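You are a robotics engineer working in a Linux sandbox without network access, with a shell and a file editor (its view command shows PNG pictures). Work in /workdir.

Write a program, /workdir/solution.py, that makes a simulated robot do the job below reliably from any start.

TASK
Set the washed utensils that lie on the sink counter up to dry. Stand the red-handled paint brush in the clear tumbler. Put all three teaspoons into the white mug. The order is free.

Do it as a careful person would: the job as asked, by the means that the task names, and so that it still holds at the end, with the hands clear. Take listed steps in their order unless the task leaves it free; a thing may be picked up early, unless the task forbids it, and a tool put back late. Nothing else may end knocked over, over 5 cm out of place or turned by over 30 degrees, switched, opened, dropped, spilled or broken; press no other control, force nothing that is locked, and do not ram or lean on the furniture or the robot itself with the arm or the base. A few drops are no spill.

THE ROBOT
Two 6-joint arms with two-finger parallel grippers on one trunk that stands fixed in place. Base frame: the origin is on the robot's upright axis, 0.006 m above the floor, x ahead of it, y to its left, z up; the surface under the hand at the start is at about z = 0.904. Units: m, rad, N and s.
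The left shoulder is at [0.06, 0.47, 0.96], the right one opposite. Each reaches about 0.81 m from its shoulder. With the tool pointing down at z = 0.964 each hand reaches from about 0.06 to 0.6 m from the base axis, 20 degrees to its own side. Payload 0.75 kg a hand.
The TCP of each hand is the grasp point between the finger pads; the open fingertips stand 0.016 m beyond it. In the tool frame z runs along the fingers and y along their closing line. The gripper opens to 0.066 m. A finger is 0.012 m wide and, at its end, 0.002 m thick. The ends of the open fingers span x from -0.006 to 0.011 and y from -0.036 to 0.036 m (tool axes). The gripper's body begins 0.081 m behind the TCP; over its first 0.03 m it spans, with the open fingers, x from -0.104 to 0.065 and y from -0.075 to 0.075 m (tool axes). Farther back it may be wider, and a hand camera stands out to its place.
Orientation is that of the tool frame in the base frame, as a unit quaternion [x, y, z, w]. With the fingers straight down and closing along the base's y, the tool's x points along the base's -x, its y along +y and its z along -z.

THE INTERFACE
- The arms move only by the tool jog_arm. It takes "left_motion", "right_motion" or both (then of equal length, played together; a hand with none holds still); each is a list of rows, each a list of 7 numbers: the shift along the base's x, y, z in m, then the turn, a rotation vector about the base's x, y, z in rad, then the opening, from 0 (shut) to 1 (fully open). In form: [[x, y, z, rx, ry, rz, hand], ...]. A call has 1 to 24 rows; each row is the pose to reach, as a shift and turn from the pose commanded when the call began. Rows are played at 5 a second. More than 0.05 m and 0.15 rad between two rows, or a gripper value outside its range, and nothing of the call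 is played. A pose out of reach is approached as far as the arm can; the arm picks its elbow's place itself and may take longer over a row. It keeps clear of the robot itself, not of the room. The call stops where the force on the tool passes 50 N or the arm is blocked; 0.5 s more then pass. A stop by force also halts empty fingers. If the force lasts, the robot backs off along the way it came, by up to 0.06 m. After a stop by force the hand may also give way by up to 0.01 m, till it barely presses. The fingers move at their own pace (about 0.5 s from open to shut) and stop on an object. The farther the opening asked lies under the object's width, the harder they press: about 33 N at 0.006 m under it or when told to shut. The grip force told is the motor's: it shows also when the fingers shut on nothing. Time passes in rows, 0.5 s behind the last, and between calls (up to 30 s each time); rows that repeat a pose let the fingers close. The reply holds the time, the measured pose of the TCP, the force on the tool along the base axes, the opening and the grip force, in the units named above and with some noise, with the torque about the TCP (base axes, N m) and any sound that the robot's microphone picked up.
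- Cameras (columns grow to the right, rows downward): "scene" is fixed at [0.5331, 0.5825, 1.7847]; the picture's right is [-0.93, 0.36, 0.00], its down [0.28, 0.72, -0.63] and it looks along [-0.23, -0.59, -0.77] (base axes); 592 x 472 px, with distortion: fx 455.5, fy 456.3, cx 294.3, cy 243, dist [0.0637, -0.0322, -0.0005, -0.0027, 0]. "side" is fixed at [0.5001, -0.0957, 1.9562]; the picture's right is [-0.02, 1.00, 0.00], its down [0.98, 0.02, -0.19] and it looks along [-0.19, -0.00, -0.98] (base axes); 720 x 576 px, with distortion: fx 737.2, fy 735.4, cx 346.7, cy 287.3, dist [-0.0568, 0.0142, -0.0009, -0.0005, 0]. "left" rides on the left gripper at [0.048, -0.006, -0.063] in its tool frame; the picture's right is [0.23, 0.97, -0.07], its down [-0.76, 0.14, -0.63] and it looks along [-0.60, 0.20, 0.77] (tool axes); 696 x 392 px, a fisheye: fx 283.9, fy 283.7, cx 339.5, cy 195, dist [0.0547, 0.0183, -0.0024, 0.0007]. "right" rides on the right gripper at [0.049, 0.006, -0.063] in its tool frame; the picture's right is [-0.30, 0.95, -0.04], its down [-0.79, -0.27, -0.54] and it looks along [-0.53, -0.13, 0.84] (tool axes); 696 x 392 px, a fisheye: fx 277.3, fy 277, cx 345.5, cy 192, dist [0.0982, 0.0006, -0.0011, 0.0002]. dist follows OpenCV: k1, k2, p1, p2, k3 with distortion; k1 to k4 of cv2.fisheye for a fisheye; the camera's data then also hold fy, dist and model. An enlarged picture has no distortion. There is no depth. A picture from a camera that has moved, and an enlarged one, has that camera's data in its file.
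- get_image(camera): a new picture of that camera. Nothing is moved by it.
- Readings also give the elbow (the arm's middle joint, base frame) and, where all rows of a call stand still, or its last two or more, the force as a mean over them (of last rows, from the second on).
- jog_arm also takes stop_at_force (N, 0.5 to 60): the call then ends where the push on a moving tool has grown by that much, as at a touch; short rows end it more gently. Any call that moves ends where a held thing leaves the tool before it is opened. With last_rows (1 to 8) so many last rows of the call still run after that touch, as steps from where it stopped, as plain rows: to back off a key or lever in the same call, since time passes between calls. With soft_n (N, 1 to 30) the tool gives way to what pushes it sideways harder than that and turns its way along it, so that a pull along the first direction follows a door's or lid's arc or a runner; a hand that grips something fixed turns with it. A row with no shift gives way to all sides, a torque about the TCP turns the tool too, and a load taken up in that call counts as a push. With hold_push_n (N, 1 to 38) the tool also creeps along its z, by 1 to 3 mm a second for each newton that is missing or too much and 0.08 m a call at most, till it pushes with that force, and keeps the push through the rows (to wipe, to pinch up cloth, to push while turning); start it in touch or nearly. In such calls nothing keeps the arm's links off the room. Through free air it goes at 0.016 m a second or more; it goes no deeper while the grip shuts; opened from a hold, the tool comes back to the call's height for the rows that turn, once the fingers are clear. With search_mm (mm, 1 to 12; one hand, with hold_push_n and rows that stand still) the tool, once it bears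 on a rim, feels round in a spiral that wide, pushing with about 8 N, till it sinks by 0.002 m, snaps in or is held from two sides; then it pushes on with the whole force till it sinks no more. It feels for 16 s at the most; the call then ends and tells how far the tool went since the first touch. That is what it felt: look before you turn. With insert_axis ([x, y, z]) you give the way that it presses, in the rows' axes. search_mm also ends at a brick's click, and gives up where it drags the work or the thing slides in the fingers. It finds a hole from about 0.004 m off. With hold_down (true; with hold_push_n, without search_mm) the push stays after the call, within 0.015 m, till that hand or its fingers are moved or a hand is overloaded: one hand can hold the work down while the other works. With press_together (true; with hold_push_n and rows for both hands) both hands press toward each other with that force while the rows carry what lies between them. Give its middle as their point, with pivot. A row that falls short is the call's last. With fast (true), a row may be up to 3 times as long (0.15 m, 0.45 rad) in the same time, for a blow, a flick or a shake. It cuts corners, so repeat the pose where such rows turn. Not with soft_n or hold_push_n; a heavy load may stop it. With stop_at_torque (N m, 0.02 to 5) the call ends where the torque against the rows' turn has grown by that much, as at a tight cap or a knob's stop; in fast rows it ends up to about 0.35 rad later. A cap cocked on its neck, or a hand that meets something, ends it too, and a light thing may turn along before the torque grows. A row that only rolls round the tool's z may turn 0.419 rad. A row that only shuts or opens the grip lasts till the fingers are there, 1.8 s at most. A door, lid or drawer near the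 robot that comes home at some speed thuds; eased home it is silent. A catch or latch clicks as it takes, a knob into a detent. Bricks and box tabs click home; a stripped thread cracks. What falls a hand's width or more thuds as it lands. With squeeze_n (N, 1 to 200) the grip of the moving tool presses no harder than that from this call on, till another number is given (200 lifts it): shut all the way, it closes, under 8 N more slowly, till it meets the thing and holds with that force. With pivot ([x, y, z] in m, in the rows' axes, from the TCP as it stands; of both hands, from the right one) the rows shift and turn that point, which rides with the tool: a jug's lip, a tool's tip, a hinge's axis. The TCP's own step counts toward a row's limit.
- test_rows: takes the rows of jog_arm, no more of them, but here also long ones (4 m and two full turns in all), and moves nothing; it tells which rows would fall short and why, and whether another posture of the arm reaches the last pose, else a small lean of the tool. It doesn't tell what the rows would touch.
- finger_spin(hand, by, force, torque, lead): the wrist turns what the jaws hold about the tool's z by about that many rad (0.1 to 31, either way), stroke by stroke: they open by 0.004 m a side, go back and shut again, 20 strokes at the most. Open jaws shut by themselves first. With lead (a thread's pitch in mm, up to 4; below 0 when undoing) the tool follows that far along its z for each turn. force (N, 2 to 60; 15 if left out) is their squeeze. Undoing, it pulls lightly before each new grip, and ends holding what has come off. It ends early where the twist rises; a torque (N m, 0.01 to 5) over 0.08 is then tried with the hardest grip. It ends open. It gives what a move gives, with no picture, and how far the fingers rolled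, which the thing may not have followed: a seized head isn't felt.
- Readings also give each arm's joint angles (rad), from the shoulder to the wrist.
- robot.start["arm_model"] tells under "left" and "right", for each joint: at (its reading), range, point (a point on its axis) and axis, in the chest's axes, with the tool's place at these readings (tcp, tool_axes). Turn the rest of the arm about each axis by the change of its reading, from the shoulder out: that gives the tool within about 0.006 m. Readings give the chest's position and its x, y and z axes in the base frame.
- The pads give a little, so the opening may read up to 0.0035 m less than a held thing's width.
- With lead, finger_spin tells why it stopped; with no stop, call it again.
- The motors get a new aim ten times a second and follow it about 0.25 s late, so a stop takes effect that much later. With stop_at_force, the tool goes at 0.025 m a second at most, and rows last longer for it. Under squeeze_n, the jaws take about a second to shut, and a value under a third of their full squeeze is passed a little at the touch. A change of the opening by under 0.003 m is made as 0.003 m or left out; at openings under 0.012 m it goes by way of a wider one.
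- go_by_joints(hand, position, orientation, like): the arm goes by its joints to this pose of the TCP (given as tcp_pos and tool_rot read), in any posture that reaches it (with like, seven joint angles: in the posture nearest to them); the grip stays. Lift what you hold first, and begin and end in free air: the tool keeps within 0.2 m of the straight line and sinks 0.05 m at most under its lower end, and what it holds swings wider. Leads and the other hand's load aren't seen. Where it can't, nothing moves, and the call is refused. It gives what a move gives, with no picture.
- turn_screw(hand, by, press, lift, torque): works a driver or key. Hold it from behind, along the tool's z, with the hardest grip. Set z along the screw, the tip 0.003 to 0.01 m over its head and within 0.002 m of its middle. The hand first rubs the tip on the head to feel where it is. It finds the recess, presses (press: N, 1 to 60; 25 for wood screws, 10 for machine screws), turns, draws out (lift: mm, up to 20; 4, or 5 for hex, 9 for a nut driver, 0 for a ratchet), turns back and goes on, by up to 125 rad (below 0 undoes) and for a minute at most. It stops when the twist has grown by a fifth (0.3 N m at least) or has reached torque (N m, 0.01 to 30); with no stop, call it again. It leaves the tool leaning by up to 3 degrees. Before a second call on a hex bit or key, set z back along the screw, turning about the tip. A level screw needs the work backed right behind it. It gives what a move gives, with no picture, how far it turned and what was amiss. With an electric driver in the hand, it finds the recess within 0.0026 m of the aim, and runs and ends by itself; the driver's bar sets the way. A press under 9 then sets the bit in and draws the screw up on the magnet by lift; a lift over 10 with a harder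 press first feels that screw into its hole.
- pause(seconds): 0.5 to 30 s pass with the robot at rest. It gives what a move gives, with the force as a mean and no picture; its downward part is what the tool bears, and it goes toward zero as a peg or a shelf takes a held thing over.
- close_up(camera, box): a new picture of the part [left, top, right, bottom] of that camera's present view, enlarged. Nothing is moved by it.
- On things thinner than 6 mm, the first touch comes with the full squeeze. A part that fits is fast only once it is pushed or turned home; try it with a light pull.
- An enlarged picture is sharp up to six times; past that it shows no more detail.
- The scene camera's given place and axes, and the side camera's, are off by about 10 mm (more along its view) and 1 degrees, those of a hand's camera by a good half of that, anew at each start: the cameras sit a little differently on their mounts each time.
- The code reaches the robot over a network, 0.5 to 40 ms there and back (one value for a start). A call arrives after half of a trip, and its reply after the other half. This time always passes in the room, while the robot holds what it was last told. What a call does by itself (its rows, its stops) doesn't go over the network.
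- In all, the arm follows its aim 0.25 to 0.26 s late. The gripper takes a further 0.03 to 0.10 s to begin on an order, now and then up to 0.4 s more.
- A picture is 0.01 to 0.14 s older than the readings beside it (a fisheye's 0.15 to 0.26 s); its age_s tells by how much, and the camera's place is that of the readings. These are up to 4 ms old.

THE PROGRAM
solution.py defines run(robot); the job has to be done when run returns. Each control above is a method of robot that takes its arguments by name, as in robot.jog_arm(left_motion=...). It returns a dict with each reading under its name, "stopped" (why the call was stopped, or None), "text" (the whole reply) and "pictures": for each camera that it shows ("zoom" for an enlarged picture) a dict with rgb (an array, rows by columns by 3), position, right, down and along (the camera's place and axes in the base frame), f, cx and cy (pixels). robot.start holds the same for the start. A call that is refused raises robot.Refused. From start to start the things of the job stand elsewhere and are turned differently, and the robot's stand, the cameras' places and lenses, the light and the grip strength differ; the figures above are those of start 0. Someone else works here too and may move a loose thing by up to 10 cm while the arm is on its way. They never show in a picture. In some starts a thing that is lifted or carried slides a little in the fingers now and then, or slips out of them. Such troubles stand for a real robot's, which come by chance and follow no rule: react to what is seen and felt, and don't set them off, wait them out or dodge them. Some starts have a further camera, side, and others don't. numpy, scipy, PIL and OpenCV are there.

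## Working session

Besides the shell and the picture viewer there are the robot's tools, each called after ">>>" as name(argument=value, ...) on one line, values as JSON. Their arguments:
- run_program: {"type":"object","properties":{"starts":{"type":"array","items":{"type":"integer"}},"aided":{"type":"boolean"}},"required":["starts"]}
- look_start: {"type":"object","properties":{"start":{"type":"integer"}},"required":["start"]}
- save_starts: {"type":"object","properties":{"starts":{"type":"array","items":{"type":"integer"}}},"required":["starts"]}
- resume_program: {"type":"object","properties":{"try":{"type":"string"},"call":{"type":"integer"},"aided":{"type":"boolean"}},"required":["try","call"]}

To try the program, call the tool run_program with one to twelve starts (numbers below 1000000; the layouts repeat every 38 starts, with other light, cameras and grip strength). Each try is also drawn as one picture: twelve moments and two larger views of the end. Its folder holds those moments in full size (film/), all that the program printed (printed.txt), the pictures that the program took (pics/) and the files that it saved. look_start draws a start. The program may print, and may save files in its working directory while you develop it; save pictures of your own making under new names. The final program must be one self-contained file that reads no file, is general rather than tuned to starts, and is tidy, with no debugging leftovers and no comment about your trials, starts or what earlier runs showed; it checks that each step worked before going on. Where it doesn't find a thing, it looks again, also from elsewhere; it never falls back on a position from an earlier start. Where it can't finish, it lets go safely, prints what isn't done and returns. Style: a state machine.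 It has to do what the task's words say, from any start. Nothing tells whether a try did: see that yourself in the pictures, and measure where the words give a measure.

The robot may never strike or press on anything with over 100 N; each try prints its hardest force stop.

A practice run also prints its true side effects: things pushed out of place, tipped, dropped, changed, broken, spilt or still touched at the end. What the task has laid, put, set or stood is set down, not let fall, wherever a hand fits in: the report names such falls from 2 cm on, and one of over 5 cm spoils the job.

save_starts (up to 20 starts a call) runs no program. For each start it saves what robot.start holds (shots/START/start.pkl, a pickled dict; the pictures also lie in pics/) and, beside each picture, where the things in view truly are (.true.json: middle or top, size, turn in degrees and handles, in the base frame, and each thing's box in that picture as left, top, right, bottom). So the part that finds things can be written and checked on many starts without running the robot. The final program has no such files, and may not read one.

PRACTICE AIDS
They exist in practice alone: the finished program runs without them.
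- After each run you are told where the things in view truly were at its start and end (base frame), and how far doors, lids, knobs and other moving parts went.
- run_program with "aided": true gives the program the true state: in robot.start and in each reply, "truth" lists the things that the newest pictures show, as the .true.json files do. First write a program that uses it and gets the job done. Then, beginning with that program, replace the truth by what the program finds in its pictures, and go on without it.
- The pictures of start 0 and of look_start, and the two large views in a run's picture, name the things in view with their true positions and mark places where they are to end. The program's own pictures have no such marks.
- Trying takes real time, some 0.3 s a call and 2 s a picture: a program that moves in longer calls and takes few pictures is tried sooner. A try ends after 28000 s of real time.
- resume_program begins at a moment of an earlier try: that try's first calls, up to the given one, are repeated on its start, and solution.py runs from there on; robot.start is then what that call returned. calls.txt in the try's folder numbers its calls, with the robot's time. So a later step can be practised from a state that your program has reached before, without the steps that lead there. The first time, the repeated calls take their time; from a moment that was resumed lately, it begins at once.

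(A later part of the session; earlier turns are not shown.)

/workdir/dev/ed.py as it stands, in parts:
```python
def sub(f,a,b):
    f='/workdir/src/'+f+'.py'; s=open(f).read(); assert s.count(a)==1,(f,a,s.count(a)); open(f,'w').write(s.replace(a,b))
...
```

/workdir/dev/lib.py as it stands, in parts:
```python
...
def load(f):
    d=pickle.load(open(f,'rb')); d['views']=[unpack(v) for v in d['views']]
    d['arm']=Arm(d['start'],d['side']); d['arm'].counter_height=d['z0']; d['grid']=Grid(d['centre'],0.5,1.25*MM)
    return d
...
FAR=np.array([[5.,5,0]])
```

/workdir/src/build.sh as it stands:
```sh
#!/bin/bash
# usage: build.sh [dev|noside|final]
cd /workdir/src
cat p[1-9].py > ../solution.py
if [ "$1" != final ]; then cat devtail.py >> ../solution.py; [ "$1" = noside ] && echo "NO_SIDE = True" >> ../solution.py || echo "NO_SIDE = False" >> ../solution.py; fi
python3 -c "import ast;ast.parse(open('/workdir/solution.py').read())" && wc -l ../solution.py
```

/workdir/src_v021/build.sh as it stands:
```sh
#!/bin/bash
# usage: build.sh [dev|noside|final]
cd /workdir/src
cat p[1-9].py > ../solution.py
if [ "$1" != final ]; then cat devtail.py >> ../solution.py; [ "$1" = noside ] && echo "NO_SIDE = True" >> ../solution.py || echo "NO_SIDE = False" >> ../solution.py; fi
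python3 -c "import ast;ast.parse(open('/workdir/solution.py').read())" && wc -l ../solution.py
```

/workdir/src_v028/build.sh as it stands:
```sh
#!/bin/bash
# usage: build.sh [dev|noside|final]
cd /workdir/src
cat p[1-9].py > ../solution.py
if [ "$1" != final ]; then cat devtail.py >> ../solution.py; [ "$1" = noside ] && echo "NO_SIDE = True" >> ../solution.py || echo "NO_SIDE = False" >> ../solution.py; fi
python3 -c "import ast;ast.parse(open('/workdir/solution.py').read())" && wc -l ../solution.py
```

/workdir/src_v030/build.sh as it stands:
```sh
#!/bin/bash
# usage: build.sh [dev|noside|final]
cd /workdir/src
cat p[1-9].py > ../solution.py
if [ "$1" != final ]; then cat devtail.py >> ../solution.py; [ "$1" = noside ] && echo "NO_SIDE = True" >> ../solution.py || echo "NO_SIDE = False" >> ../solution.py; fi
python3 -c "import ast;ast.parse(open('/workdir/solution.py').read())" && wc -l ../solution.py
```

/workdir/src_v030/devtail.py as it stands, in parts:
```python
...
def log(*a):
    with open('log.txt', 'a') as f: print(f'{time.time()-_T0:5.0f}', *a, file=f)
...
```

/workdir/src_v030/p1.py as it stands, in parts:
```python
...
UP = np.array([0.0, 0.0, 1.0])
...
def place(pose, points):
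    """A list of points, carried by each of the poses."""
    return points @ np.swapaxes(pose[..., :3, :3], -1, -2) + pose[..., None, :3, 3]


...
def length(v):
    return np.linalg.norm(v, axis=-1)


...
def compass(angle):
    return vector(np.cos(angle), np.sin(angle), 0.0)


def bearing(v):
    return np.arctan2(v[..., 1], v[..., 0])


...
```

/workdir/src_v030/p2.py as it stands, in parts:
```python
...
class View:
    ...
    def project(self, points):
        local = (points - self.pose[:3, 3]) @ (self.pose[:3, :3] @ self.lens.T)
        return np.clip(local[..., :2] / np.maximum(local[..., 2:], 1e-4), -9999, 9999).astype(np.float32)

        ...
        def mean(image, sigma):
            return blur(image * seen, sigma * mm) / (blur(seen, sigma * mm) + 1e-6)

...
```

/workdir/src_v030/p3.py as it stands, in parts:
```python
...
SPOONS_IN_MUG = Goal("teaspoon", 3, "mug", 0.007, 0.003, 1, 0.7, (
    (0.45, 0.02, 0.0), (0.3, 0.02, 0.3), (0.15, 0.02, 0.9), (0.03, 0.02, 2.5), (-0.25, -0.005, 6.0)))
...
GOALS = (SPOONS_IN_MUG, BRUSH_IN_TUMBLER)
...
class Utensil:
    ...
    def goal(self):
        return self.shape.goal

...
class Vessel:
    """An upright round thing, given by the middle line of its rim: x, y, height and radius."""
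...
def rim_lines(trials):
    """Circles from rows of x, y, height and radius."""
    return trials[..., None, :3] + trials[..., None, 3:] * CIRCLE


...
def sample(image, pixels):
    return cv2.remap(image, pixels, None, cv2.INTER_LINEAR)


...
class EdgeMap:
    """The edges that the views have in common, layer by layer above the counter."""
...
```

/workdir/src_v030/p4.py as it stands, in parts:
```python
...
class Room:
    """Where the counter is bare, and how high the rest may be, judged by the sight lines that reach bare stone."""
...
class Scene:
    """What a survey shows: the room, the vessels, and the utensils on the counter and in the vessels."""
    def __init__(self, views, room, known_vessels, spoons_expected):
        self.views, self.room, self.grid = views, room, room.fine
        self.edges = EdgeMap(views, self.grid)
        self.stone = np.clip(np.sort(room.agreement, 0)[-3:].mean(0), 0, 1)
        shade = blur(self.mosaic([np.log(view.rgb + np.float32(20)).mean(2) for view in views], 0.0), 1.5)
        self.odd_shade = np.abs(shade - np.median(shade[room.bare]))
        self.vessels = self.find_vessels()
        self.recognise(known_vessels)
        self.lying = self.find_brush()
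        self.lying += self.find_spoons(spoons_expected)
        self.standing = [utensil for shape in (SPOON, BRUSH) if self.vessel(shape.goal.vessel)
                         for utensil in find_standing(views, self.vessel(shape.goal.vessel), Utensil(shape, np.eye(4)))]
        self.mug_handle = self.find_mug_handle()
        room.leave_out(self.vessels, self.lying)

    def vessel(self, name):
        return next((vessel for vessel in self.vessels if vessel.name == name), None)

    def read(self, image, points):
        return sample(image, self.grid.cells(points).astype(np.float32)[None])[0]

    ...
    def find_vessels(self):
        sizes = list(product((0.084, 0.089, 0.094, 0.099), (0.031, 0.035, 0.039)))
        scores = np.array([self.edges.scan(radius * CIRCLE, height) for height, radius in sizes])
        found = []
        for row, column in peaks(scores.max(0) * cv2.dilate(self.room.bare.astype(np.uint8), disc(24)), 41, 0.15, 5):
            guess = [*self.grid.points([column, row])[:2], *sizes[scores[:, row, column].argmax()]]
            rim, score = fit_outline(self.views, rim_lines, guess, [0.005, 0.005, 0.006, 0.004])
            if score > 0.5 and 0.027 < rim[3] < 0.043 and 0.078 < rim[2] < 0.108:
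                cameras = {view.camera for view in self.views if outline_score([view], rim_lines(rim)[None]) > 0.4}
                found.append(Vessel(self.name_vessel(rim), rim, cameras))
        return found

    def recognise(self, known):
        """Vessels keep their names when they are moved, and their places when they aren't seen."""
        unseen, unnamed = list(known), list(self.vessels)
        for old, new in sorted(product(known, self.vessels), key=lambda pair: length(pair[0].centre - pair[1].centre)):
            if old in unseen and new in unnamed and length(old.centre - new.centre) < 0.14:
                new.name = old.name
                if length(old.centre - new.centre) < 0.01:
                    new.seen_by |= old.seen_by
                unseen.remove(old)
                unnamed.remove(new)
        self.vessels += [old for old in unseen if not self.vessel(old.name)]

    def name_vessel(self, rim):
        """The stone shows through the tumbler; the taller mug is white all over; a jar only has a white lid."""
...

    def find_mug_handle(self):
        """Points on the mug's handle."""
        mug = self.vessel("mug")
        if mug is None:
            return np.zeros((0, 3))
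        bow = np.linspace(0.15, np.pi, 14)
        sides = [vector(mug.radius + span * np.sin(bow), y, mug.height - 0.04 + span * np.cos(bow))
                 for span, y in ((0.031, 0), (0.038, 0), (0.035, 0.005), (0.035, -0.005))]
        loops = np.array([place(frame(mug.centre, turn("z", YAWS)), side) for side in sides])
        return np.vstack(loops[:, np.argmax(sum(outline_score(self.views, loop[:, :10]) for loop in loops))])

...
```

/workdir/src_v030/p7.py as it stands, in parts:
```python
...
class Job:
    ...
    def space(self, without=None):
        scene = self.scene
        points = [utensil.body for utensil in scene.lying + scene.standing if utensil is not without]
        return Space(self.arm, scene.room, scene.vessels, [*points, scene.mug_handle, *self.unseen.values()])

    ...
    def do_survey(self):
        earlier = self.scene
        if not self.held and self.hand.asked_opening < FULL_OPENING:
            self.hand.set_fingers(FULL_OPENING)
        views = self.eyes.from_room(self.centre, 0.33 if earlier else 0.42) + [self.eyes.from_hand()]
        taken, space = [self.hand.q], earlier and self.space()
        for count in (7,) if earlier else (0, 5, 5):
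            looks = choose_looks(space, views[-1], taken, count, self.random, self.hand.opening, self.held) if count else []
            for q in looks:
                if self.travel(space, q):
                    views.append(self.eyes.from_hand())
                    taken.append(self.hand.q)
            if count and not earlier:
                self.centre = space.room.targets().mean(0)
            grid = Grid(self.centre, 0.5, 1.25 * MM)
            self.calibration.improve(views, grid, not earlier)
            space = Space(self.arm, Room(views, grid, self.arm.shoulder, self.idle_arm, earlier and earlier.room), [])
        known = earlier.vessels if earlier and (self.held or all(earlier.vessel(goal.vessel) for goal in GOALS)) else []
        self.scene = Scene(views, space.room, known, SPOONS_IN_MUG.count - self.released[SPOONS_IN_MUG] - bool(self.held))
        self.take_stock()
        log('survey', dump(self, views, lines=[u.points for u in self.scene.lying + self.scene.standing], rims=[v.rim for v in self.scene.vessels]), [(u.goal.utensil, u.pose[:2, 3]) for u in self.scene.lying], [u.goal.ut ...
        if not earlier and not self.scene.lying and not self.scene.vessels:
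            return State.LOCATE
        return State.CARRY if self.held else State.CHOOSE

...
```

```bash
cd /workdir/dev; cat ed.py; cat > /tmp/e.py <<'E'
from ed import *
sub('p4','self.recognise(known_vessels)','self.name_vessels(known_vessels)')
sub('p4','found.append(Vessel(self.name_vessel(rim), rim, cameras))','found.append(Vessel("other", rim, cameras))')
s=open('/workdir/src/p4.py').read()
a=s.index('    def recognise(self, known):'); b=s.index('    def find_mug_handle(self):')
s=s[:a]+'''    def name_vessels(self, known):
        """Each name goes to the one vessel that suits it best, by its looks and by what stood at its place before.

        A known vessel that isn't seen again keeps its place.
        """
        ratings = {vessel: self.rate_vessel(vessel.rim) for vessel in self.vessels}
        for old, new in product(known, self.vessels):
            if length(old.centre - new.centre) < 0.025:
                new.seen_by |= old.seen_by
                for name in ratings[new]:
                    ratings[new][name] += 0.6 if name == old.name else -0.6
        for name in ("tumbler", "mug"):
            best = max(ratings, key=lambda vessel: ratings[vessel][name], default=None)
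            if best and ratings[best][name] > 0:
                best.name = name
                del ratings[best]
            else:
                self.vessels += [old for old in known if old.name == name]

    def rate_vessel(self, rim):
        """The stone shows through the tumbler; the taller mug is white all over; a jar is slimmer, with a dark wall."""
        middle, through, wall = rim_lines(rim * [1, 1, 0.9, 0.5]), [], []
        for view, agreement in zip(self.views, self.room.agreement):
            eye = view.pose[:3, 3]
            through.append(self.read(agreement, eye + (middle - eye) * eye[2] / (eye[2] - middle[0, 2])).mean())
            near = rim[:3] + rim[3] * compass(bearing(eye - rim[:3]) + np.linspace(-1, 1, 20))
            pixels = view.project(np.array([near - 0.025 * UP, near, 2 * rim[:3] - near]))
            if sample(view.clear, pixels).mean() > 0.8:
                colours = np.median(sample(view.rgb, pixels), 1) + 10
                wall.append(colours[0].min() / colours[1:].max())
        glassy = np.mean(sorted(through)[-2:]) - 0.32 - 20 * (rim[2] - 0.092)
        white = min(np.log(np.median(wall)) + 1.2, 0.6) if wall else -0.3
        return {"tumbler": glassy, "mug": white + min(100 * (rim[3] - 0.035), 0.2) - 2 * np.clip(glassy + 0.2, 0, 0.3)}

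'''+s[b:]
open('/workdir/src/p4.py','w').write(s)
E
PYTHONPATH=. python3 /tmp/e.py
cat > t55.py <<'E'
import pickle,numpy as np,collections
np.set_printoptions(precision=2,suppress=True,linewidth=200)
R=pickle.load(open('/tmp/vess2.pkl','rb'))
S=collections.defaultdict(list)
for r in R:
    rim=r['rim']; w=[]
    for p in r['per']:
        if p['clear'][:3].mean()>0.8:
            s=np.median(p['rgb'][:3],1)+10.; w.append(s[0].min()/s[1:].max())
    g=np.mean(sorted(r['through'])[-2:])-0.32-20*(rim[2]-0.092)
    r['tum']=g; r['mug']=min(np.log(np.median(w))+1.2,0.6)+min(100*(rim[3]-0.035),0.2)-2*np.clip(g+0.2,0,0.3)
    S[r['f']].append(r)
P=lambda x:np.percentile(x,[0,1,5,50,95,99,100])
for first in (True,False):
    for lab in ('mug','tum','oth'): print(first,lab,P([r['mug'] for r in R if r['lab']==lab and ('/001_' in r['f'])==first]))
for mode in ('none','all','mugmoved','tummoved'):
    bad=collections.Counter()
    for f,rs in S.items():
        rs=list(rs)
        for k in ('tum','mug'):
            key=lambda r: r[k]+(0 if mode=='none' or mode[:3]==r['lab'] else 0.6 if r['lab']==k else -0.6)
            b=max(rs,key=key,default=None)
            has=any(r['lab']==k for r in rs)
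            if b and key(b)>0:
                rs=[r for r in rs if r is not b]
                if b['lab']!=k: bad[('wrong',k,b['lab'],'/001_' in f)]+=1
            elif has: bad[('missed',k,'/001_' in f)]+=1
    print(mode,dict(bad))
E
python3 t55.py
```

```text
def sub(f,a,b):
    f='/workdir/src/'+f+'.py'; s=open(f).read(); assert s.count(a)==1,(f,a,s.count(a)); open(f,'w').write(s.replace(a,b))
def between(f,a,b,new):
    f='/workdir/src/'+f+'.py'; s=open(f).read(); i=s.index(a); j=s.index(b,i) if b else len(s); open(f,'w').write(s[:i]+new+s[j:])
True mug [0.22 0.26 0.32 0.75 0.8  0.8  0.8 ]
True tum [0.02 0.03 0.07 0.2  0.2  0.2  0.2 ]
True oth [-1.27 -1.27 -1.23 -0.87 -0.37 -0.18 -0.08]
False mug [0.15 0.2  0.37 0.78 0.8  0.8  0.8 ]
False tum [0.01 0.02 0.05 0.2  0.28 0.52 0.6 ]
False oth [-1.39 -1.36 -1.19 -0.84 -0.36 -0.11  0.05]
none {('wrong', 'tum', 'mug', False): 5, ('wrong', 'mug', 'tum', False): 4, ('missed', 'tum', False): 10}
all {}
mugmoved {}
tummoved {('missed', 'tum', False): 11}
```

```bash
cd /workdir/dev; cat > /tmp/e.py <<'E'
from ed import *
sub('p4','''                for name in ratings[new]:
                    ratings[new][name] += 0.6 if name == old.name else -0.6
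''','''                for name in ratings[new] if old.name != "other" else ():
                    ratings[new][name] += 0.6 if name == old.name else -0.6
''')
sub('p7','''        known = earlier.vessels if earlier and (self.held or all(earlier.vessel(goal.vessel) for goal in GOALS)) else []
        self.scene = Scene(views, space.room, known, SPOONS_IN_MUG.count - self.released[SPOONS_IN_MUG] - bool(self.held))
''','''        spoons_expected = SPOONS_IN_MUG.count - self.released[SPOONS_IN_MUG] - bool(self.held)
        self.scene = Scene(views, space.room, earlier.vessels if earlier else [], spoons_expected)
''')
E
PYTHONPATH=. python3 /tmp/e.py
cat > t56.py <<'E'
from lib import *
known=[]
for run in sys.argv[1:]:
  known=[]
  for f in sorted(glob.glob(f'/workdir/runs/{run}/*_survey.pkl'))[:4]:
    d=load(f); room=Room(d['views'],d['grid'],d['arm'].shoulder,FAR)
    s=Scene.__new__(Scene); s.views,s.room,s.grid=d['views'],room,room.fine; s.edges=EdgeMap(s.views,s.grid)
    s.vessels=s.find_vessels(); s.name_vessels(known); known=s.vessels
    print(f[14:-11],[(v.name,v.rim[:2].round(2).tolist(),[round(float(x),2) for x in s.rate_vessel(v.rim).values()]) for v in s.vessels])
E
OMP_NUM_THREADS=1 python3 t56.py 031_start86 023_start46; cd ..; cat src/p5.py
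```

```text
031_start86/001 [('mug', [0.46, -0.03], [-0.3, 0.8]), ('other', [0.57, 0.02], [-0.19, -0.08]), ('tumbler', [0.43, -0.34], [0.56, 0.12])]
031_start86/007 [('other', [0.56, 0.02], [-0.23, -0.12]), ('mug', [0.46, -0.03], [-0.32, 0.8]), ('tumbler', [0.43, -0.34], [0.55, 0.1])]
031_start86/013 [('other', [0.57, 0.03], [-0.23, -0.35]), ('mug', [0.46, -0.02], [-0.33, 0.8]), ('tumbler', [0.43, -0.34], [0.51, 0.1])]
031_start86/015 [('other', [0.57, 0.03], [-0.18, -0.26]), ('mug', [0.46, -0.03], [-0.33, 0.8]), ('tumbler', [0.51, -0.33], [0.52, 0.1])]
023_start46/001 [('other', [0.66, 0.02], [-0.43, -0.69]), ('mug', [0.52, -0.35], [-0.2, 0.8]), ('tumbler', [0.47, 0.0], [0.32, 0.2])]
023_start46/003 [('mug', [0.52, -0.35], [-0.26, 0.8]), ('other', [0.66, 0.01], [-0.44, -0.68]), ('tumbler', [0.47, 0.0], [0.16, 0.2])]
023_start46/005 [('other', [0.66, 0.01], [-0.41, -0.76]), ('mug', [0.52, -0.35], [-0.22, 0.8]), ('tumbler', [0.47, 0.0], [0.19, 0.2]), ('other', [0.83, -0.01], [-0.33, -0.19])]
023_start46/007 [('mug', [0.52, -0.35], [-0.19, 0.78]), ('other', [0.66, 0.01], [-0.41, -0.79]), ('tumbler', [0.47, -0.0], [0.23, 0.2])]


# ---------------------------------------------------------------- planning

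def subdivide(corners, step):
    """A path through the corner postures on which no joint moves by more than the step."""
    run = np.r_[0, np.cumsum(np.abs(np.diff(corners, axis=0)).max(1) + 1e-9)]
    marks = np.linspace(0, run[-1], int(run[-1] / step) + 2)
    return np.stack([np.interp(marks, run, column) for column in np.transpose(corners)], -1)


def straight(arm, start, tool):
    """A path from a posture to a tool pose that takes the TCP along a straight line."""
    tools = arm.tool(np.linspace(start, arm.joints(tool), 16))
    tools[:, :3, 3] = np.linspace(tools[0, :3, 3], tool[:3, 3], len(tools))
    return arm.joints(tools)


def shifted(arm, q, shift):
    """The posture with the hand shifted, as far as the joints allow."""
    return np.clip(arm.joints(frame(shift) @ arm.tool(q)), arm.low, arm.high)


def plain_ways(arm, start, goal):
    """Corner postures of routes that go up, across and down."""
    inward, rises = -compass((start[0] + goal[0]) / 2), (0, 0.04, 0.08, 0.13, 0.2)
    for first, second, pull in product(rises, rises, (0, 0.07, 0.15)):
        a, b = shifted(arm, start, first * UP), shifted(arm, goal, second * UP)
        near_a, near_b = shifted(arm, a, pull * inward), shifted(arm, b, pull * inward)
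        yield [start, a, *straight(arm, near_a, arm.tool(near_b)), b, goal]
        yield [start, a, near_a, near_b, b, goal]


def winding_ways(arm, start, goal):
    """Corner postures of routes that wander off from both ends before they join."""
    for steps in np.random.default_rng(0).uniform([-1, -1, -0.2], 1, (600, 2, 2, 3)):
        out, back = ([shifted(arm, q, shift) for shift in np.cumsum(pair * [[0.05], [0.13]], 0)]
                     for q, pair in zip((start, goal), steps))
        yield [start, *out, *back[::-1], goal]


def wanted_gaps(end_gaps, run):
    """The gaps have to widen with the distance from a route's end."""
    return np.minimum(np.minimum(end_gaps + 0.6 * run, np.maximum(end_gaps, -0.005) + 0.15 * run), 0.03)


def find_route(space, start, goal, opening, held):
    """A path with room to spare. What is held stays low and over the counter if it can. None if there is none."""
    arm = space.arm
    load = held.points if held else finger_points(opening)[:, 0]
    floor = min(place(arm.tool(np.array([start, goal])), load)[..., 2].min() - 0.003, 0.04)
    ends = space.gaps(np.array([start, goal]), opening, held)
    best, least_lack = None, 0.018
    for ways in (plain_ways, winding_ways):
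        options = []
        for corners in ways(arm, start, goal):
            path = subdivide(corners, 0.04)
            tools = arm.tool(path)
            lowest = place(tools, load)[..., 2].min(1)
            if arm.slack(path).min() > min(arm.slack(start), arm.slack(goal), 0) - 0.02 and lowest.min() > floor:
                run = np.r_[0, np.cumsum(length(np.diff(tools[:, :3, 3], axis=0)) + 0.002)]
                risk = lowest.mean() + 3 * space.room.off_counter(tools[:, :3, 3]).max() if held else 0.0
                options.append((run[-1] + 2 * risk, run[:, None], path))
        for _, run, path in sorted(options, key=lambda option: option[0]):
            wanted = np.minimum(wanted_gaps(ends[0], run), wanted_gaps(ends[1], run[-1] - run))
            if (wanted[::5] - space.gaps(path[::5], opening, held)).max() < least_lack:
                lack = (wanted - space.gaps(path, opening, held)).max()
                if lack < 0.004:
                    return path
                if lack < least_lack:
                    best, least_lack = path, lack - 0.002
        if least_lack < 0.008:
            break
    return best


def choose_looks(space, view, taken, count, random, opening, held):
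    """Postures from which the hand camera sees the least seen targets, with the wrist turned in many ways."""
    arm, targets, n = space.arm, space.room.targets(), 1500
    spots = random.choice(targets, n) + random.uniform([-0.08, -0.08, 0.17], [0.08, 0.08, 0.25], (n, 3))
    outward = bearing(spots - arm.shoulder) + random.uniform(-1.2, 1.2, n)
    axes = turn("z", outward) @ turn("y", np.pi - random.uniform(0, 0.7, n)) @ turn("z", random.uniform(-3, 3, n))
    q = arm.joints(frame(spots, axes))
    q = q[(arm.slack(q) > 0.05) & (length((spots - arm.shoulder)[:, :2]) > 0.22)][:400]
    q = np.vstack([taken, q[space.clearance(q, opening, held) > 0.045]])
    cameras = arm.tool(q) @ np.linalg.inv(arm.tool(taken[-1])) @ view.pose
    steep = np.clip((unit(cameras[:, None, :3, 3] - targets)[..., 2] - 0.35) / 0.4, 0, 1)
    sight = steep * sample(view.clear, view.project(place(view.pose @ np.linalg.inv(cameras), targets)))
    chosen = list(range(len(taken)))
    for _ in range(min(count, len(q) - len(taken))):
        gain = sight @ (0.5 + sight[chosen].sum(0)) ** -2.0
        apart = length(cameras[:, None, :2, 3] - cameras[chosen, :2, 3]).min(1)
        turned = length((q[:, None, 3:] - q[chosen, 3:]) * [1, 1, 0.5]).min(1)
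        chosen.append(np.argmax(gain * np.minimum(apart, 0.08) * (0.3 + np.minimum(turned, 0.6))))
    looks = q[chosen[len(taken):]]
    looks = looks[np.argsort(looks[:, 5])]
    return looks if taken[-1][5] < 0 else looks[::-1]


@dataclass(eq=False)
class Grasp:
    tool: np.ndarray    # in the utensil's frame
    width: float
    cost: float
    pulls: bool = False     # the fingertips only drag the utensil over the counter

    @property
    def opening(self):
        return 0.0 if self.pulls else min(self.width + 0.02, FULL_OPENING)


def backed_off(tool, distance):
    return tool @ frame([0, 0, -distance])


def withdrawn(tool):
    """Where the hand goes after letting go at a vessel."""
    return frame(0.02 * UP) @ backed_off(tool, 0.06)


def grasp_options(utensil, for_vessel):
    """Grasps across the utensil with the fingertips down on the counter.

    For the vessel the hand should lean toward the end that goes in, with that end in the camera's sight.
    """
    options, lower_end = [], utensil.goal.lower_end
    for grip, pitch, roll, flip in product(utensil.shape.grips, np.radians(range(-40, 41, 10)),
                                           np.radians(range(-42, 43, 7)), (0, np.pi)):
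        at, top, width = utensil.size * np.array([grip.at, grip.top, utensil.shape.section(grip.at)[0]])
        axes = turn("x", roll) @ turn("y", -pitch * lower_end) @ turn("z", flip) @ turn("y", np.pi)
        unseen = axes[0, 0] * lower_end < 0
        if for_vessel and (unseen or pitch < -0.2 or abs(roll) > 0.4):
            continue
        tool = frame([at, 0, max(top - width / 4, top / 2)], axes) @ frame([-0.003, 0, 0])
        tool = backed_off(tool, place(tool, np.vstack(finger_points(width)))[:, 2].min() / axes[2, 2])
        bite = FINGERTIP - place(np.linalg.inv(tool), vector(at, [-width / 2, width / 2], top))[:, 2].max()
        if bite > 0.0005:
            fitness = grip.cost + ((pitch - 0.3) / 0.4) ** 2 if for_vessel else (pitch / 0.6) ** 2 + 0.5 * unseen
            options.append(Grasp(tool, width, fitness + (roll / 0.25) ** 2 + 0.008 / bite))
    return options


def pulled(tool):
    """Where a pull from this pose ends."""
    return frame(-0.06 * unit(tool[:3, 2] * [1, 1, 0])) @ tool


def pull_options(space, utensil):
    """Ways to drag a far utensil nearer with shut fingers: from behind it, or else by pressing on the brush."""
    away = (utensil.pose[:3, 3] - space.arm.shoulder) @ utensil.pose[:3, :3]
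    options, far_side = [], np.sign(away[1])
    for grip, lean, twist, behind in product(utensil.shape.grips if length(away) > 0.62 else [], np.radians([30, 38, 45]),
                                             YAWS[::15], (True, False) if utensil.shape is BRUSH else (True,)):
        at, top, width = utensil.size * np.array([grip.at, grip.top, utensil.shape.section(grip.at)[0]])
        aside, height = (width / 2 + top, 0.002) if behind else (-width / 4, top - 0.004)
        tool = frame([at, far_side * aside, height], turn("z", bearing(away)) @ turn("y", np.pi - lean) @ turn("z", twist))
        tool = tool @ frame(-min(np.vstack(finger_points(0.0)), key=tool[2, :3].dot))
        end = pulled(utensil.pose @ tool)
        if min(space.distance(utensil.outlines(end @ np.linalg.inv(tool))).min(),
               space.clearance(space.arm.joints(end[None]), 0.0).min()) > 0:
            options.append(Grasp(tool, 0.0, (6.0 if behind else 7.0) + lean + grip.cost / 5, True))
    return options


def crowding(gap):
    """The cost of having little room."""
    return (np.maximum(0.014 - gap, 0) / 0.005) ** 2


def workable(space, utensil, grasps):
    """The grasps that the arm can reach without touching anything else."""
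    kept = []
    for grasp in grasps:
        q = space.arm.joints(np.array([backed_off(utensil.pose @ grasp.tool, d) for d in (0, HOVER / 2, HOVER)]))
        if space.arm.slack(q).min() > 0:
            gap = space.clearance(q, grasp.opening).min()
            if gap > 0.002:
                kept.append(replace(grasp, cost=grasp.cost + crowding(gap)))
    return kept


def stances(utensil, vessel, rise):
    """Ways into the vessel: the utensil's poses from over the rim down to the bottom, and their costs."""
    options = product(YAWS[::2], np.radians([0, 20, -20, 40, -40, 65, -65, 90, -90]), (0, 0.2, 0.4), utensil.goal.stances)
    way, spin, swing, lean, offset, cost = np.transpose([(*angles, *stance) for *angles, stance in options])[..., None]
    above = np.linspace(1, 0, 5)
    heights = np.linspace(vessel.height + 0.02, utensil.goal.floor + rise, len(above))
    tips = vessel.centre + heights[:, None] * UP - (offset * (1 - 0.5 * above))[..., None] * compass(way)
    poses = leaning(utensil, tips, way, lean * (1 - 0.1 * np.abs(np.sin(spin))) - swing * above, spin)
    return poses, (cost + (spin / utensil.goal.easy_spin) ** 2 + swing)[:, 0]


def plan_insertion(space, utensil, grasps, vessel, rise):
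    """The best pair of a grasp and a way into the vessel, as (cost, grasp, tool poses); None if there is none."""
    arm, (poses, stance_costs), pairs = space.arm, stances(utensil, vessel, rise), []
    for grasp in grasps:
        ways = np.flatnonzero(arm.slack(arm.joints(poses[:, -1] @ grasp.tool)) > 0)
        q = arm.joints(poses[ways] @ grasp.tool)
        slack = arm.slack(q).min(1)
        costs = grasp.cost + stance_costs[ways] + 0.2 * q[:, -1, 3] ** 2 + 5 * np.maximum(0.15 - slack, 0)
        smooth = np.abs(np.diff(q, axis=1)).max((1, 2)) < 0.3
        pairs += [(costs[i], grasp, q[i]) for i in np.flatnonzero((slack > 0) & smooth)]
    best, least, outline = None, np.inf, utensil.outlines(np.eye(4))[::4]
    for cost, grasp, q in sorted(pairs, key=lambda pair: pair[0])[:4000]:
        if cost >= least:
            break
        cost += min(crowding(space.room.distance(place(arm.tool(q) @ np.linalg.inv(grasp.tool), outline)).min()), 10.0)
        after = np.clip(arm.joints(withdrawn(arm.tool(q[-1:]))), arm.low, arm.high)
        for postures in (q[-1:], np.vstack([q, after])):
            gap = space.clearance(postures, grasp.width + RELEASE_GAP, entered=vessel).min()
            if gap < 0.002 or cost + crowding(gap) >= least:
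                break
        else:
            least = cost + crowding(gap)
            best = least, grasp, arm.tool(q)
    return best


def resting(tool, held, width):
    """The tool's pose, lowered or raised till the utensil or the fingers just touch the counter."""
    underside = place(held.pose, held.shape.supports * held.size)
    return frame(-place(tool, np.vstack([underside, *finger_points(width)]))[:, 2].min() * UP) @ tool


def laying_tool(held, width):
    """The tool's pose over the spot where it lays the utensil down, as level as the hand's lean allows."""
    tool = np.linalg.inv(held.pose)
    axis = np.cross(tool[:3, 2], -UP)
    excess = np.arccos(np.clip(-tool[2, 2], -1, 1)) - 0.6
    if excess > 0:
        tool = nudge([0, 0, 0, *excess * unit(axis)]) @ tool
    return resting(tool, held, width)


def set_down_options(space, held, width, regrasp, here):
    """Spots for the held utensil well inside the counter, with the tool's poses. The best allow the regrasp."""
    room, arm, tool = space.room, space.arm, laying_tool(held, width)
    spots = room.fine.points()[::10, ::10][cv2.erode(room.bare.astype(np.uint8), disc(4))[::10, ::10] > 0]
    poses = frame(spots[:, None], turn("z", YAWS[::3])).reshape(-1, 4, 4)
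    outlines = held.outlines(poses)[:, ::4]
    gaps, outside = space.distance(outlines).min(1), room.off_counter(outlines).max(1)
    q = arm.joints(poses[:, None] @ [frame(0.008 * UP) @ tool, backed_off(tool, HOVER)])
    costs = (10 * np.abs(length(poses[:, :3, 3] - arm.shoulder) - 0.48) + 100 * outside
             + 0.5 * length(q[:, 0] - here) + 50 * np.maximum(0.035 - gaps, 0))
    again = arm.joints(poses[:, None] @ [frame(0.01 * UP) @ regrasp.tool, backed_off(regrasp.tool, HOVER)])
    costs += 50 * (arm.slack(again).min(1) < 0.1)
    possible = np.flatnonzero((arm.slack(q).min(1) > 0.03) & (gaps > 0.012) & (outside < 0.035))
    best = possible[np.argsort(costs[possible])][:1200]
    gaps = space.clearance(q[best], width + RELEASE_GAP).min(1)
    costs = costs[best] + crowding(gaps - 0.008)
    costs += np.minimum(crowding(space.clearance(again[best], regrasp.opening).min(1) - 0.012), 50)
    return [(poses[best[i]], poses[best[i]] @ tool) for i in np.argsort(costs) if gaps[i] > 0.008]
```

```bash
cd /workdir; grep -n "name_vessels\|rate_vessel\|recognise\|name_vessel(" src/*.py; src/build.sh dev; rm -rf runs/01[3-7]_*/pics runs/00*_*/pics; df -h /workdir | tail -1
```

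```text
src/p4.py:137:        self.name_vessels(known_vessels)
src/p4.py:174:    def name_vessels(self, known):
src/p4.py:179:        ratings = {vessel: self.rate_vessel(vessel.rim) for vessel in self.vessels}
src/p4.py:193:    def rate_vessel(self, rim):
1819 ../solution.py
/dev/vda        252G   15G   67G  19% /
```

>>> run_program(starts=[86,77,79,83,84,87,89,91,93,94], aided=true)

```text
start 86: the program ran to its end; ended at 385 s after 223 calls; force stops 0; side effects: none; picture: runs/032_start86/film.png
truly, at the start (base frame, m): teaspoon middle [0.364, -0.18, 0.923], turned -87.0 degrees; transfer-wrapped mug middle [0.465, -0.021, 0.963], turned -26.0 degrees; teaspoon middle [0.468, -0.151, 0.923], turned -84.0 degrees; teaspoon middle [0.54, -0.196, 0.923], turned -78.0 degrees; paint brush middle [0.296, -0.2, 0.924], turned 82.0 degrees; tumbler middle [0.43, -0.335, 0.959], turned 17.0 degrees; paper towel roll middle [0.384, -0.62, 1.354], turned 177.0 degrees; tall steel canister lid middle [0.625, -0.447, 1.196], turned 147.0 degrees; tall steel canister middle [0.625, -0.447, 1.061], turned 147.0 degrees; chalkboard sign middle [0.661, -0.222, 1.088], turned -111.0 degrees; microwave door middle [0.311, -0.736, 1.067], turned to 0.0 degrees (shut 0.0, open 100.0); tap spout middle [0.735, 0.562, 1.188], turned to 0.0 degrees (shut 0.0, open 60.0)
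truly, at the end (base frame, m): teaspoon middle [0.46, -0.013, 0.978], turned -127.0 degrees; transfer-wrapped mug middle [0.465, -0.021, 0.963], turned -26.0 degrees; teaspoon middle [0.457, -0.019, 0.978], turned 115.0 degrees; teaspoon middle [0.454, -0.013, 0.978], turned 178.0 degrees; paint brush middle [0.459, -0.316, 1.015], turned 35.0 degrees; tumbler middle [0.431, -0.335, 0.959], turned 18.0 degrees; paper towel roll middle [0.384, -0.62, 1.354], turned 177.0 degrees; tall steel canister lid middle [0.625, -0.447, 1.196], turned 147.0 degrees; tall steel canister middle [0.625, -0.447, 1.061], turned 147.0 degrees; chalkboard sign middle [0.661, -0.222, 1.088], turned -111.0 degrees; microwave door middle [0.311, -0.736, 1.067], turned to 0.0 degrees (shut 0.0, open 100.0); tap spout middle [0.735, 0.562, 1.188], turned to 0.0 degrees (shut 0.0, open 60.0)
truly, parts that move: microwave door turns from 0 (shut) to 100 (open) degrees: 0 at the start, 0 to 0 on the way, 0 at the end; tap spout turns from 0 (shut) to 60 (open) degrees: 0 at the start, 0 to 0 on the way, 0 at the end; spoon drawer slides from 0 (shut) to 351 (open) mm: 0 at the start, 0 to 0 on the way, 0 at the end
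Done.
loc sur IN IN IN cho app gra car aim car aim ins rel sur cho fin
real time 810 cpu 134

start 77: the program ran to its end; ended at 877 s after 525 calls; force stops 0; side effects: none; picture: runs/032_start77/film.png
truly, at the start (base frame, m): teaspoon middle [0.514, -0.042, 0.922], turned -75.0 degrees; transfer-wrapped mug middle [0.573, 0.099, 0.962], turned 26.0 degrees; teaspoon middle [0.587, -0.114, 0.922], turned -82.0 degrees; teaspoon middle [0.693, -0.099, 0.922], turned 94.0 degrees; paint brush middle [0.476, -0.157, 0.924], turned 103.0 degrees; tumbler middle [0.61, -0.297, 0.96], turned -165.0 degrees
truly, at the end (base frame, m): teaspoon middle [0.554, 0.084, 0.978], turned -104.0 degrees; transfer-wrapped mug middle [0.558, 0.085, 0.962], turned 24.0 degrees; teaspoon middle [0.55, 0.074, 0.978], turned -168.0 degrees; teaspoon middle [0.54, 0.095, 0.979], turned -145.0 degrees; paint brush middle [0.631, -0.266, 1.018], turned 57.0 degrees; tumbler middle [0.611, -0.295, 0.96], turned -165.0 degrees
truly, parts that move: spoon drawer slides from 0 (shut) to 351 (open) mm: 67 at the start, 67 to 67 on the way, 67 at the end; microwave door turns from 0 (shut) to 100 (open) degrees: 0 at the start, 0 to 0 on the way, 0 at the end; microwave turntable turns from 0 (shut) to 90 (open) degrees: 0 at the start, 0 to 0 on the way, 0 at the end; little fan switch turns from -22 (shut) to 22 (open) degrees: -22 at the start, -22 to -22 on the way, -22 at the end
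Step GRASP was cut short: something lies under the fingers
Done.
loc sur cho app gra rec sur MOVE IN MOVE sur cho app sur cho app gra car aim car set set IN cho app pul sur MOVE cho app sur cho app gra car set sur cho app gra car set IN IN cho fin
real time 1877 cpu 255

start 79: the program ran to its end; ended at 390 s after 216 calls; force stops 0; side effects: none; picture: runs/032_start79/film.png
truly, at the start (base frame, m): teaspoon middle [0.447, 0.647, 0.908], turned -58.0 degrees; transfer-wrapped mug middle [0.638, 0.493, 0.948], turned -7.0 degrees; teaspoon middle [0.449, 0.741, 0.908], turned 115.0 degrees; teaspoon middle [0.537, 0.705, 0.908], turned -39.0 degrees; paint brush middle [0.42, 0.538, 0.91], turned -44.0 degrees; tumbler middle [0.312, 0.722, 0.946], turned 27.0 degrees; jar of cloves middle [0.496, 0.832, 0.949], turned 170.0 degrees
truly, at the end (base frame, m): teaspoon middle [0.621, 0.506, 0.965], turned -99.0 degrees; transfer-wrapped mug middle [0.638, 0.493, 0.948], turned -7.0 degrees; teaspoon middle [0.627, 0.505, 0.964], turned -177.0 degrees; teaspoon middle [0.621, 0.501, 0.964], turned -104.0 degrees; paint brush middle [0.336, 0.748, 1.003], turned 49.0 degrees; tumbler middle [0.312, 0.722, 0.946], turned 27.0 degrees; jar of cloves middle [0.496, 0.832, 0.949], turned 170.0 degrees
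truly, parts that move: spoon drawer slides from 0 (shut) to 351 (open) mm: 0 at the start, 0 to 0 on the way, 0 at the end; microwave door turns from 0 (shut) to 100 (open) degrees: 0 at the start, 0 to 0 on the way, 0 at the end; microwave turntable turns from 0 (shut) to 90 (open) degrees: 0 at the start, 0 to 0 on the way, 0 at the end
Done.
loc sur cho app gra car aim car aim ins rel sur IN IN IN cho fin
real time 835 cpu 147

start 83: the program ran to its end; ended at 753 s after 467 calls; force stops 0; side effects: none; picture: runs/032_start83/film.png
truly, at the start (base frame, m): teaspoon middle [0.533, -0.171, 0.921], turned -67.0 degrees; transfer-wrapped mug middle [0.572, 0.0, 0.961], turned -94.0 degrees; teaspoon middle [0.599, -0.147, 0.921], turned -91.0 degrees; teaspoon middle [0.427, -0.127, 0.921], turned 108.0 degrees; paint brush middle [0.691, -0.187, 0.922], turned 108.0 degrees; tumbler middle [0.554, -0.357, 0.956], turned -105.0 degrees
truly, at the end (base frame, m): teaspoon middle [0.584, 0.023, 0.975], turned -143.0 degrees; transfer-wrapped mug middle [0.571, -0.001, 0.961], turned -94.0 degrees; teaspoon middle [0.578, 0.023, 0.994], turned -123.0 degrees; teaspoon middle [0.575, 0.033, 0.979], turned -143.0 degrees; paint brush middle [0.585, -0.345, 1.01], turned 22.0 degrees; tumbler middle [0.554, -0.357, 0.956], turned -105.0 degrees
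truly, parts that move: spoon drawer slides from 0 (shut) to 351 (open) mm: 0 at the start, 0 to 0 on the way, 0 at the end; microwave door turns from 0 (shut) to 100 (open) degrees: 0 at the start, 0 to 0 on the way, 0 at the end; microwave turntable turns from 0 (shut) to 90 (open) degrees: 0 at the start, 0 to 0 on the way, 0 at the end
Step CARRY was cut short: stopped in row 6 (right hand): the held thing left the tool; the commanded pose is now the measured one
Done.
loc sur IN cho app gra car aim ins rec sur car aim car set IN MOVE set cho app gra car rec sur IN cho app pul sur cho app pul sur MOVE IN cho fin
real time 1515 cpu 201

start 84: the program ran to its end; ended at 535 s after 299 calls; force stops 0; side effects: none; picture: runs/032_start84/film.png
truly, at the start (base frame, m): teaspoon middle [0.495, -0.171, 0.918], turned 106.0 degrees; transfer-wrapped mug middle [0.501, -0.349, 0.958], turned -176.0 degrees; teaspoon middle [0.545, -0.192, 0.918], turned -69.0 degrees; teaspoon middle [0.676, -0.272, 0.918], turned 97.0 degrees; paint brush middle [0.399, -0.231, 0.919], turned -91.0 degrees; tumbler middle [0.467, 0.001, 0.957], turned -74.0 degrees; paper towel roll middle [0.523, -0.643, 1.335], turned -178.0 degrees
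truly, at the end (base frame, m): teaspoon middle [0.532, -0.354, 0.975], turned -156.0 degrees; transfer-wrapped mug middle [0.501, -0.349, 0.958], turned -176.0 degrees; teaspoon middle [0.523, -0.355, 0.973], turned 89.0 degrees; teaspoon middle [0.524, -0.339, 0.973], turned -159.0 degrees; paint brush middle [0.473, 0.04, 1.015], turned 82.0 degrees; tumbler middle [0.467, 0.005, 0.957], turned -76.0 degrees; paper towel roll middle [0.523, -0.643, 1.335], turned -178.0 degrees
truly, parts that move: spoon drawer slides from 0 (shut) to 351 (open) mm: 59.3 at the start, 59.3 to 59.3 on the way, 59.3 at the end; microwave door turns from 0 (shut) to 100 (open) degrees: 0 at the start, 0 to 0 on the way, 0 at the end; microwave turntable turns from 0 (shut) to 90 (open) degrees: 0 at the start, 0 to 0 on the way, 0 at the end
Done.
loc sur MOVE IN IN MOVE cho app sur IN cho app gra car aim car aim ins rel sur cho fin
real time 1233 cpu 198

start 87: the program ran to its end; ended at 562 s after 340 calls; force stops 0; side effects: none; picture: runs/032_start87/film.png
truly, at the start (base frame, m): teaspoon middle [0.434, -0.091, 0.911], turned 91.0 degrees; transfer-wrapped mug middle [0.435, 0.078, 0.951], turned -44.0 degrees; teaspoon middle [0.505, -0.122, 0.911], turned -87.0 degrees; teaspoon middle [0.573, -0.139, 0.911], turned 107.0 degrees; paint brush middle [0.351, -0.186, 0.913], turned -73.0 degrees; tumbler middle [0.544, -0.265, 0.95], turned 58.0 degrees; tap spout middle [0.68, 0.65, 1.177], turned to 0.0 degrees (shut 0.0, open 60.0); paper towel roll middle [0.467, -0.565, 1.324], turned -176.0 degrees
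truly, at the end (base frame, m): teaspoon middle [0.429, 0.103, 0.969], turned -98.0 degrees; transfer-wrapped mug middle [0.435, 0.077, 0.951], turned -44.0 degrees; teaspoon middle [0.435, 0.094, 0.968], turned -112.0 degrees; teaspoon middle [0.423, 0.095, 0.969], turned -122.0 degrees; paint brush middle [0.578, -0.251, 1.008], turned 25.0 degrees; tumbler middle [0.545, -0.264, 0.95], turned 58.0 degrees; tap spout middle [0.68, 0.65, 1.177], turned to 0.0 degrees (shut 0.0, open 60.0); paper towel roll middle [0.467, -0.565, 1.324], turned -176.0 degrees
truly, parts that move: tap spout turns from 0 (shut) to 60 (open) degrees: 0 at the start, 0 to 0 on the way, 0 at the end; spoon drawer slides from 0 (shut) to 351 (open) mm: 0 at the start, 0 to 0 on the way, 0 at the end; microwave door turns from 0 (shut) to 100 (open) degrees: 0 at the start, 0 to 0 on the way, 0 at the end; microwave turntable turns from 0 (shut) to 90 (open) degrees: 0 at the start, 0 to 0 on the way, 0 at the end
Step CARRY was cut short: stopped in row 7 (right hand): the held thing left the tool; the commanded pose is now the measured one
Done.
loc sur IN cho app sur cho app gra car rec sur MOVE IN cho app gra car set IN cho app gra car aim car aim ins rel sur cho fin
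real time 1256 cpu 195

start 89: the program ran to its end; ended at 384 s after 218 calls; force stops 0; side effects: none; picture: runs/032_start89/film.png
truly, at the start (base frame, m): teaspoon middle [0.429, -0.21, 0.926], turned -74.0 degrees; transfer-wrapped mug middle [0.415, -0.37, 0.966], turned 13.0 degrees; teaspoon middle [0.35, -0.1, 0.926], turned 64.0 degrees; teaspoon middle [0.612, -0.259, 0.926], turned -76.0 degrees; paint brush middle [0.495, -0.22, 0.927], turned -86.0 degrees; tumbler middle [0.507, -0.04, 0.963], turned 91.0 degrees; tall steel canister lid middle [0.619, -0.471, 1.205], turned 167.0 degrees; tall steel canister middle [0.619, -0.471, 1.067], turned 167.0 degrees; tap spout middle [0.706, 0.561, 1.191], turned to 0.0 degrees (shut 0.0, open 60.0); paper towel roll middle [0.461, -0.648, 1.34], turned -178.0 degrees
truly, at the end (base frame, m): teaspoon middle [0.395, -0.383, 0.981], turned 180.0 degrees; transfer-wrapped mug middle [0.406, -0.372, 0.966], turned 14.0 degrees; teaspoon middle [0.4, -0.376, 0.983], turned -164.0 degrees; teaspoon middle [0.387, -0.383, 0.981], turned 86.0 degrees; paint brush middle [0.531, -0.013, 1.018], turned 47.0 degrees; tumbler middle [0.507, -0.038, 0.963], turned 90.0 degrees; tall steel canister lid middle [0.619, -0.471, 1.205], turned 167.0 degrees; tall steel canister middle [0.619, -0.471, 1.067], turned 167.0 degrees; tap spout middle [0.706, 0.561, 1.191], turned to 0.0 degrees (shut 0.0, open 60.0); paper towel roll middle [0.461, -0.648, 1.34], turned -178.0 degrees
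truly, parts that move: tap spout turns from 0 (shut) to 60 (open) degrees: 0 at the start, 0 to 0 on the way, 0 at the end; spoon drawer slides from 0 (shut) to 351 (open) mm: 59 at the start, 59 to 59 on the way, 59 at the end; microwave door turns from 0 (shut) to 100 (open) degrees: 0 at the start, 0 to 0 on the way, 0 at the end; microwave turntable turns from 0 (shut) to 90 (open) degrees: 0 at the start, 0 to 0 on the way, 0 at the end
Done.
loc sur IN IN IN IN cho fin
real time 841 cpu 138

start 91: the program ran to its end; ended at 553 s after 318 calls; force stops 0; side effects: none; picture: runs/032_start91/film.png
truly, at the start (base frame, m): teaspoon middle [0.454, -0.085, 0.916], turned -66.0 degrees; transfer-wrapped mug middle [0.543, -0.26, 0.956], turned -7.0 degrees; teaspoon middle [0.516, -0.115, 0.916], turned -84.0 degrees; teaspoon middle [0.587, -0.124, 0.916], turned -107.0 degrees; paint brush middle [0.367, -0.19, 0.917], turned 105.0 degrees; tumbler middle [0.511, 0.074, 0.954], turned 76.0 degrees; tap spout middle [0.665, 0.676, 1.181], turned to 0.0 degrees (shut 0.0, open 60.0); tall steel canister lid middle [0.693, -0.32, 1.187], turned -175.0 degrees; paper towel roll middle [0.515, -0.548, 1.332], turned -173.0 degrees; tall steel canister middle [0.693, -0.32, 1.053], turned -175.0 degrees
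truly, at the end (base frame, m): teaspoon middle [0.538, -0.252, 0.974], turned -156.0 degrees; transfer-wrapped mug middle [0.543, -0.26, 0.956], turned -7.0 degrees; teaspoon middle [0.532, -0.253, 0.973], turned -151.0 degrees; teaspoon middle [0.526, -0.248, 0.971], turned -143.0 degrees; paint brush middle [0.547, 0.084, 1.012], turned 14.0 degrees; tumbler middle [0.513, 0.074, 0.954], turned 76.0 degrees; tap spout middle [0.665, 0.676, 1.181], turned to 0.0 degrees (shut 0.0, open 60.0); tall steel canister lid middle [0.693, -0.32, 1.187], turned -175.0 degrees; paper towel roll middle [0.515, -0.548, 1.332], turned -173.0 degrees
truly, parts that move: tap spout turns from 0 (shut) to 60 (open) degrees: 0 at the start, 0 to 0 on the way, 0 at the end; spoon drawer slides from 0 (shut) to 351 (open) mm: 0 at the start, 0 to 0 on the way, 0 at the end; microwave door turns from 0 (shut) to 100 (open) degrees: 0 at the start, 0 to 0 on the way, 0 at the end; microwave turntable turns from 0 (shut) to 90 (open) degrees: 0 at the start, 0 to 0 on the way, 0 at the end; little fan switch turns from -22 (shut) to 22 (open) degrees: -22 at the start, -22 to -22 on the way, -22 at the end
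Done.
loc sur MOVE IN MOVE IN MOVE sur IN IN cho fin
real time 1193 cpu 193

start 93: the program ran to its end; ended at 611 s after 348 calls; force stops 0; side effects: none; picture: runs/032_start93/film.png
truly, at the start (base frame, m): teaspoon middle [0.477, -0.097, 0.92], turned -79.0 degrees; transfer-wrapped mug middle [0.409, -0.332, 0.96], turned -161.0 degrees; teaspoon middle [0.545, -0.147, 0.92], turned -83.0 degrees; teaspoon middle [0.619, -0.181, 0.92], turned -89.0 degrees; paint brush middle [0.411, -0.137, 0.921], turned -92.0 degrees; tumbler middle [0.531, 0.093, 0.958], turned -127.0 degrees; tall steel canister lid middle [0.641, -0.361, 1.18], turned -133.0 degrees; tall steel canister middle [0.641, -0.361, 1.051], turned -133.0 degrees; paper towel roll middle [0.482, -0.569, 1.337], turned 179.0 degrees
truly, at the end (base frame, m): teaspoon middle [0.433, -0.32, 0.976], turned -106.0 degrees; transfer-wrapped mug middle [0.409, -0.332, 0.96], turned -161.0 degrees; teaspoon middle [0.438, -0.322, 0.975], turned 156.0 degrees; teaspoon middle [0.432, -0.326, 0.975], turned -163.0 degrees; paint brush middle [0.564, 0.083, 1.016], turned -19.0 degrees; tumbler middle [0.53, 0.093, 0.958], turned -127.0 degrees; tall steel canister lid middle [0.641, -0.361, 1.18], turned -133.0 degrees; tall steel canister middle [0.641, -0.361, 1.051], turned -133.0 degrees; paper towel roll middle [0.482, -0.569, 1.337], turned 179.0 degrees
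truly, parts that move: spoon drawer slides from 0 (shut) to 351 (open) mm: 0 at the start, 0 to 0 on the way, 0 at the end; microwave door turns from 0 (shut) to 100 (open) degrees: 0 at the start, 0 to 0 on the way, 0 at the end; microwave turntable turns from 0 (shut) to 90 (open) degrees: 0 at the start, 0 to 0 on the way, 0 at the end
Done.
loc sur cho app sur MOVE cho app gra car aim car aim ins rel sur MOVE IN MOVE IN IN cho fin
real time 1515 cpu 242

start 94: the program ran to its end; ended at 484 s after 295 calls; force stops 0; side effects: none; picture: runs/032_start94/film.png
truly, at the start (base frame, m): teaspoon middle [0.42, -0.168, 0.926], turned -74.0 degrees; transfer-wrapped mug middle [0.465, 0.059, 0.966], turned -152.0 degrees; teaspoon middle [0.48, -0.137, 0.926], turned -79.0 degrees; teaspoon middle [0.57, -0.099, 0.926], turned -110.0 degrees; paint brush middle [0.307, -0.173, 0.927], turned -88.0 degrees; tumbler middle [0.427, -0.328, 0.962], turned 112.0 degrees; tall steel canister lid middle [0.593, -0.423, 1.204], turned -134.0 degrees; tall steel canister middle [0.593, -0.423, 1.067], turned -134.0 degrees; paper towel roll middle [0.413, -0.587, 1.36], turned 180.0 degrees; tap spout middle [0.714, 0.609, 1.192], turned to 0.0 degrees (shut 0.0, open 60.0)
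truly, at the end (base frame, m): teaspoon middle [0.481, 0.08, 0.982], turned -140.0 degrees; transfer-wrapped mug middle [0.465, 0.058, 0.966], turned -152.0 degrees; teaspoon middle [0.476, 0.073, 0.981], turned -20.0 degrees; teaspoon middle [0.493, 0.069, 0.983], turned -122.0 degrees; paint brush middle [0.455, -0.307, 1.016], turned 35.0 degrees; tumbler middle [0.429, -0.327, 0.962], turned 111.0 degrees; tall steel canister lid middle [0.593, -0.423, 1.204], turned -134.0 degrees; tall steel canister middle [0.593, -0.423, 1.067], turned -134.0 degrees; paper towel roll middle [0.413, -0.587, 1.36], turned 180.0 degrees; tap spout middle [0.714, 0.609, 1.192], turned to 0.0 degrees (shut 0.0, open 60.0)
truly, parts that move: tap spout turns from 0 (shut) to 60 (open) degrees: 0 at the start, 0 to 0 on the way, 0 at the end; spoon drawer slides from 0 (shut) to 351 (open) mm: 0 at the start, 0 to 0 on the way, 0 at the end; microwave door turns from 0 (shut) to 100 (open) degrees: 0 at the start, 0 to 0 on the way, 0 at the end
Done.
loc sur IN IN MOVE sur IN cho app gra rec sur cho app gra car aim car aim ins rel sur cho fin
real time 1028 cpu 163
```

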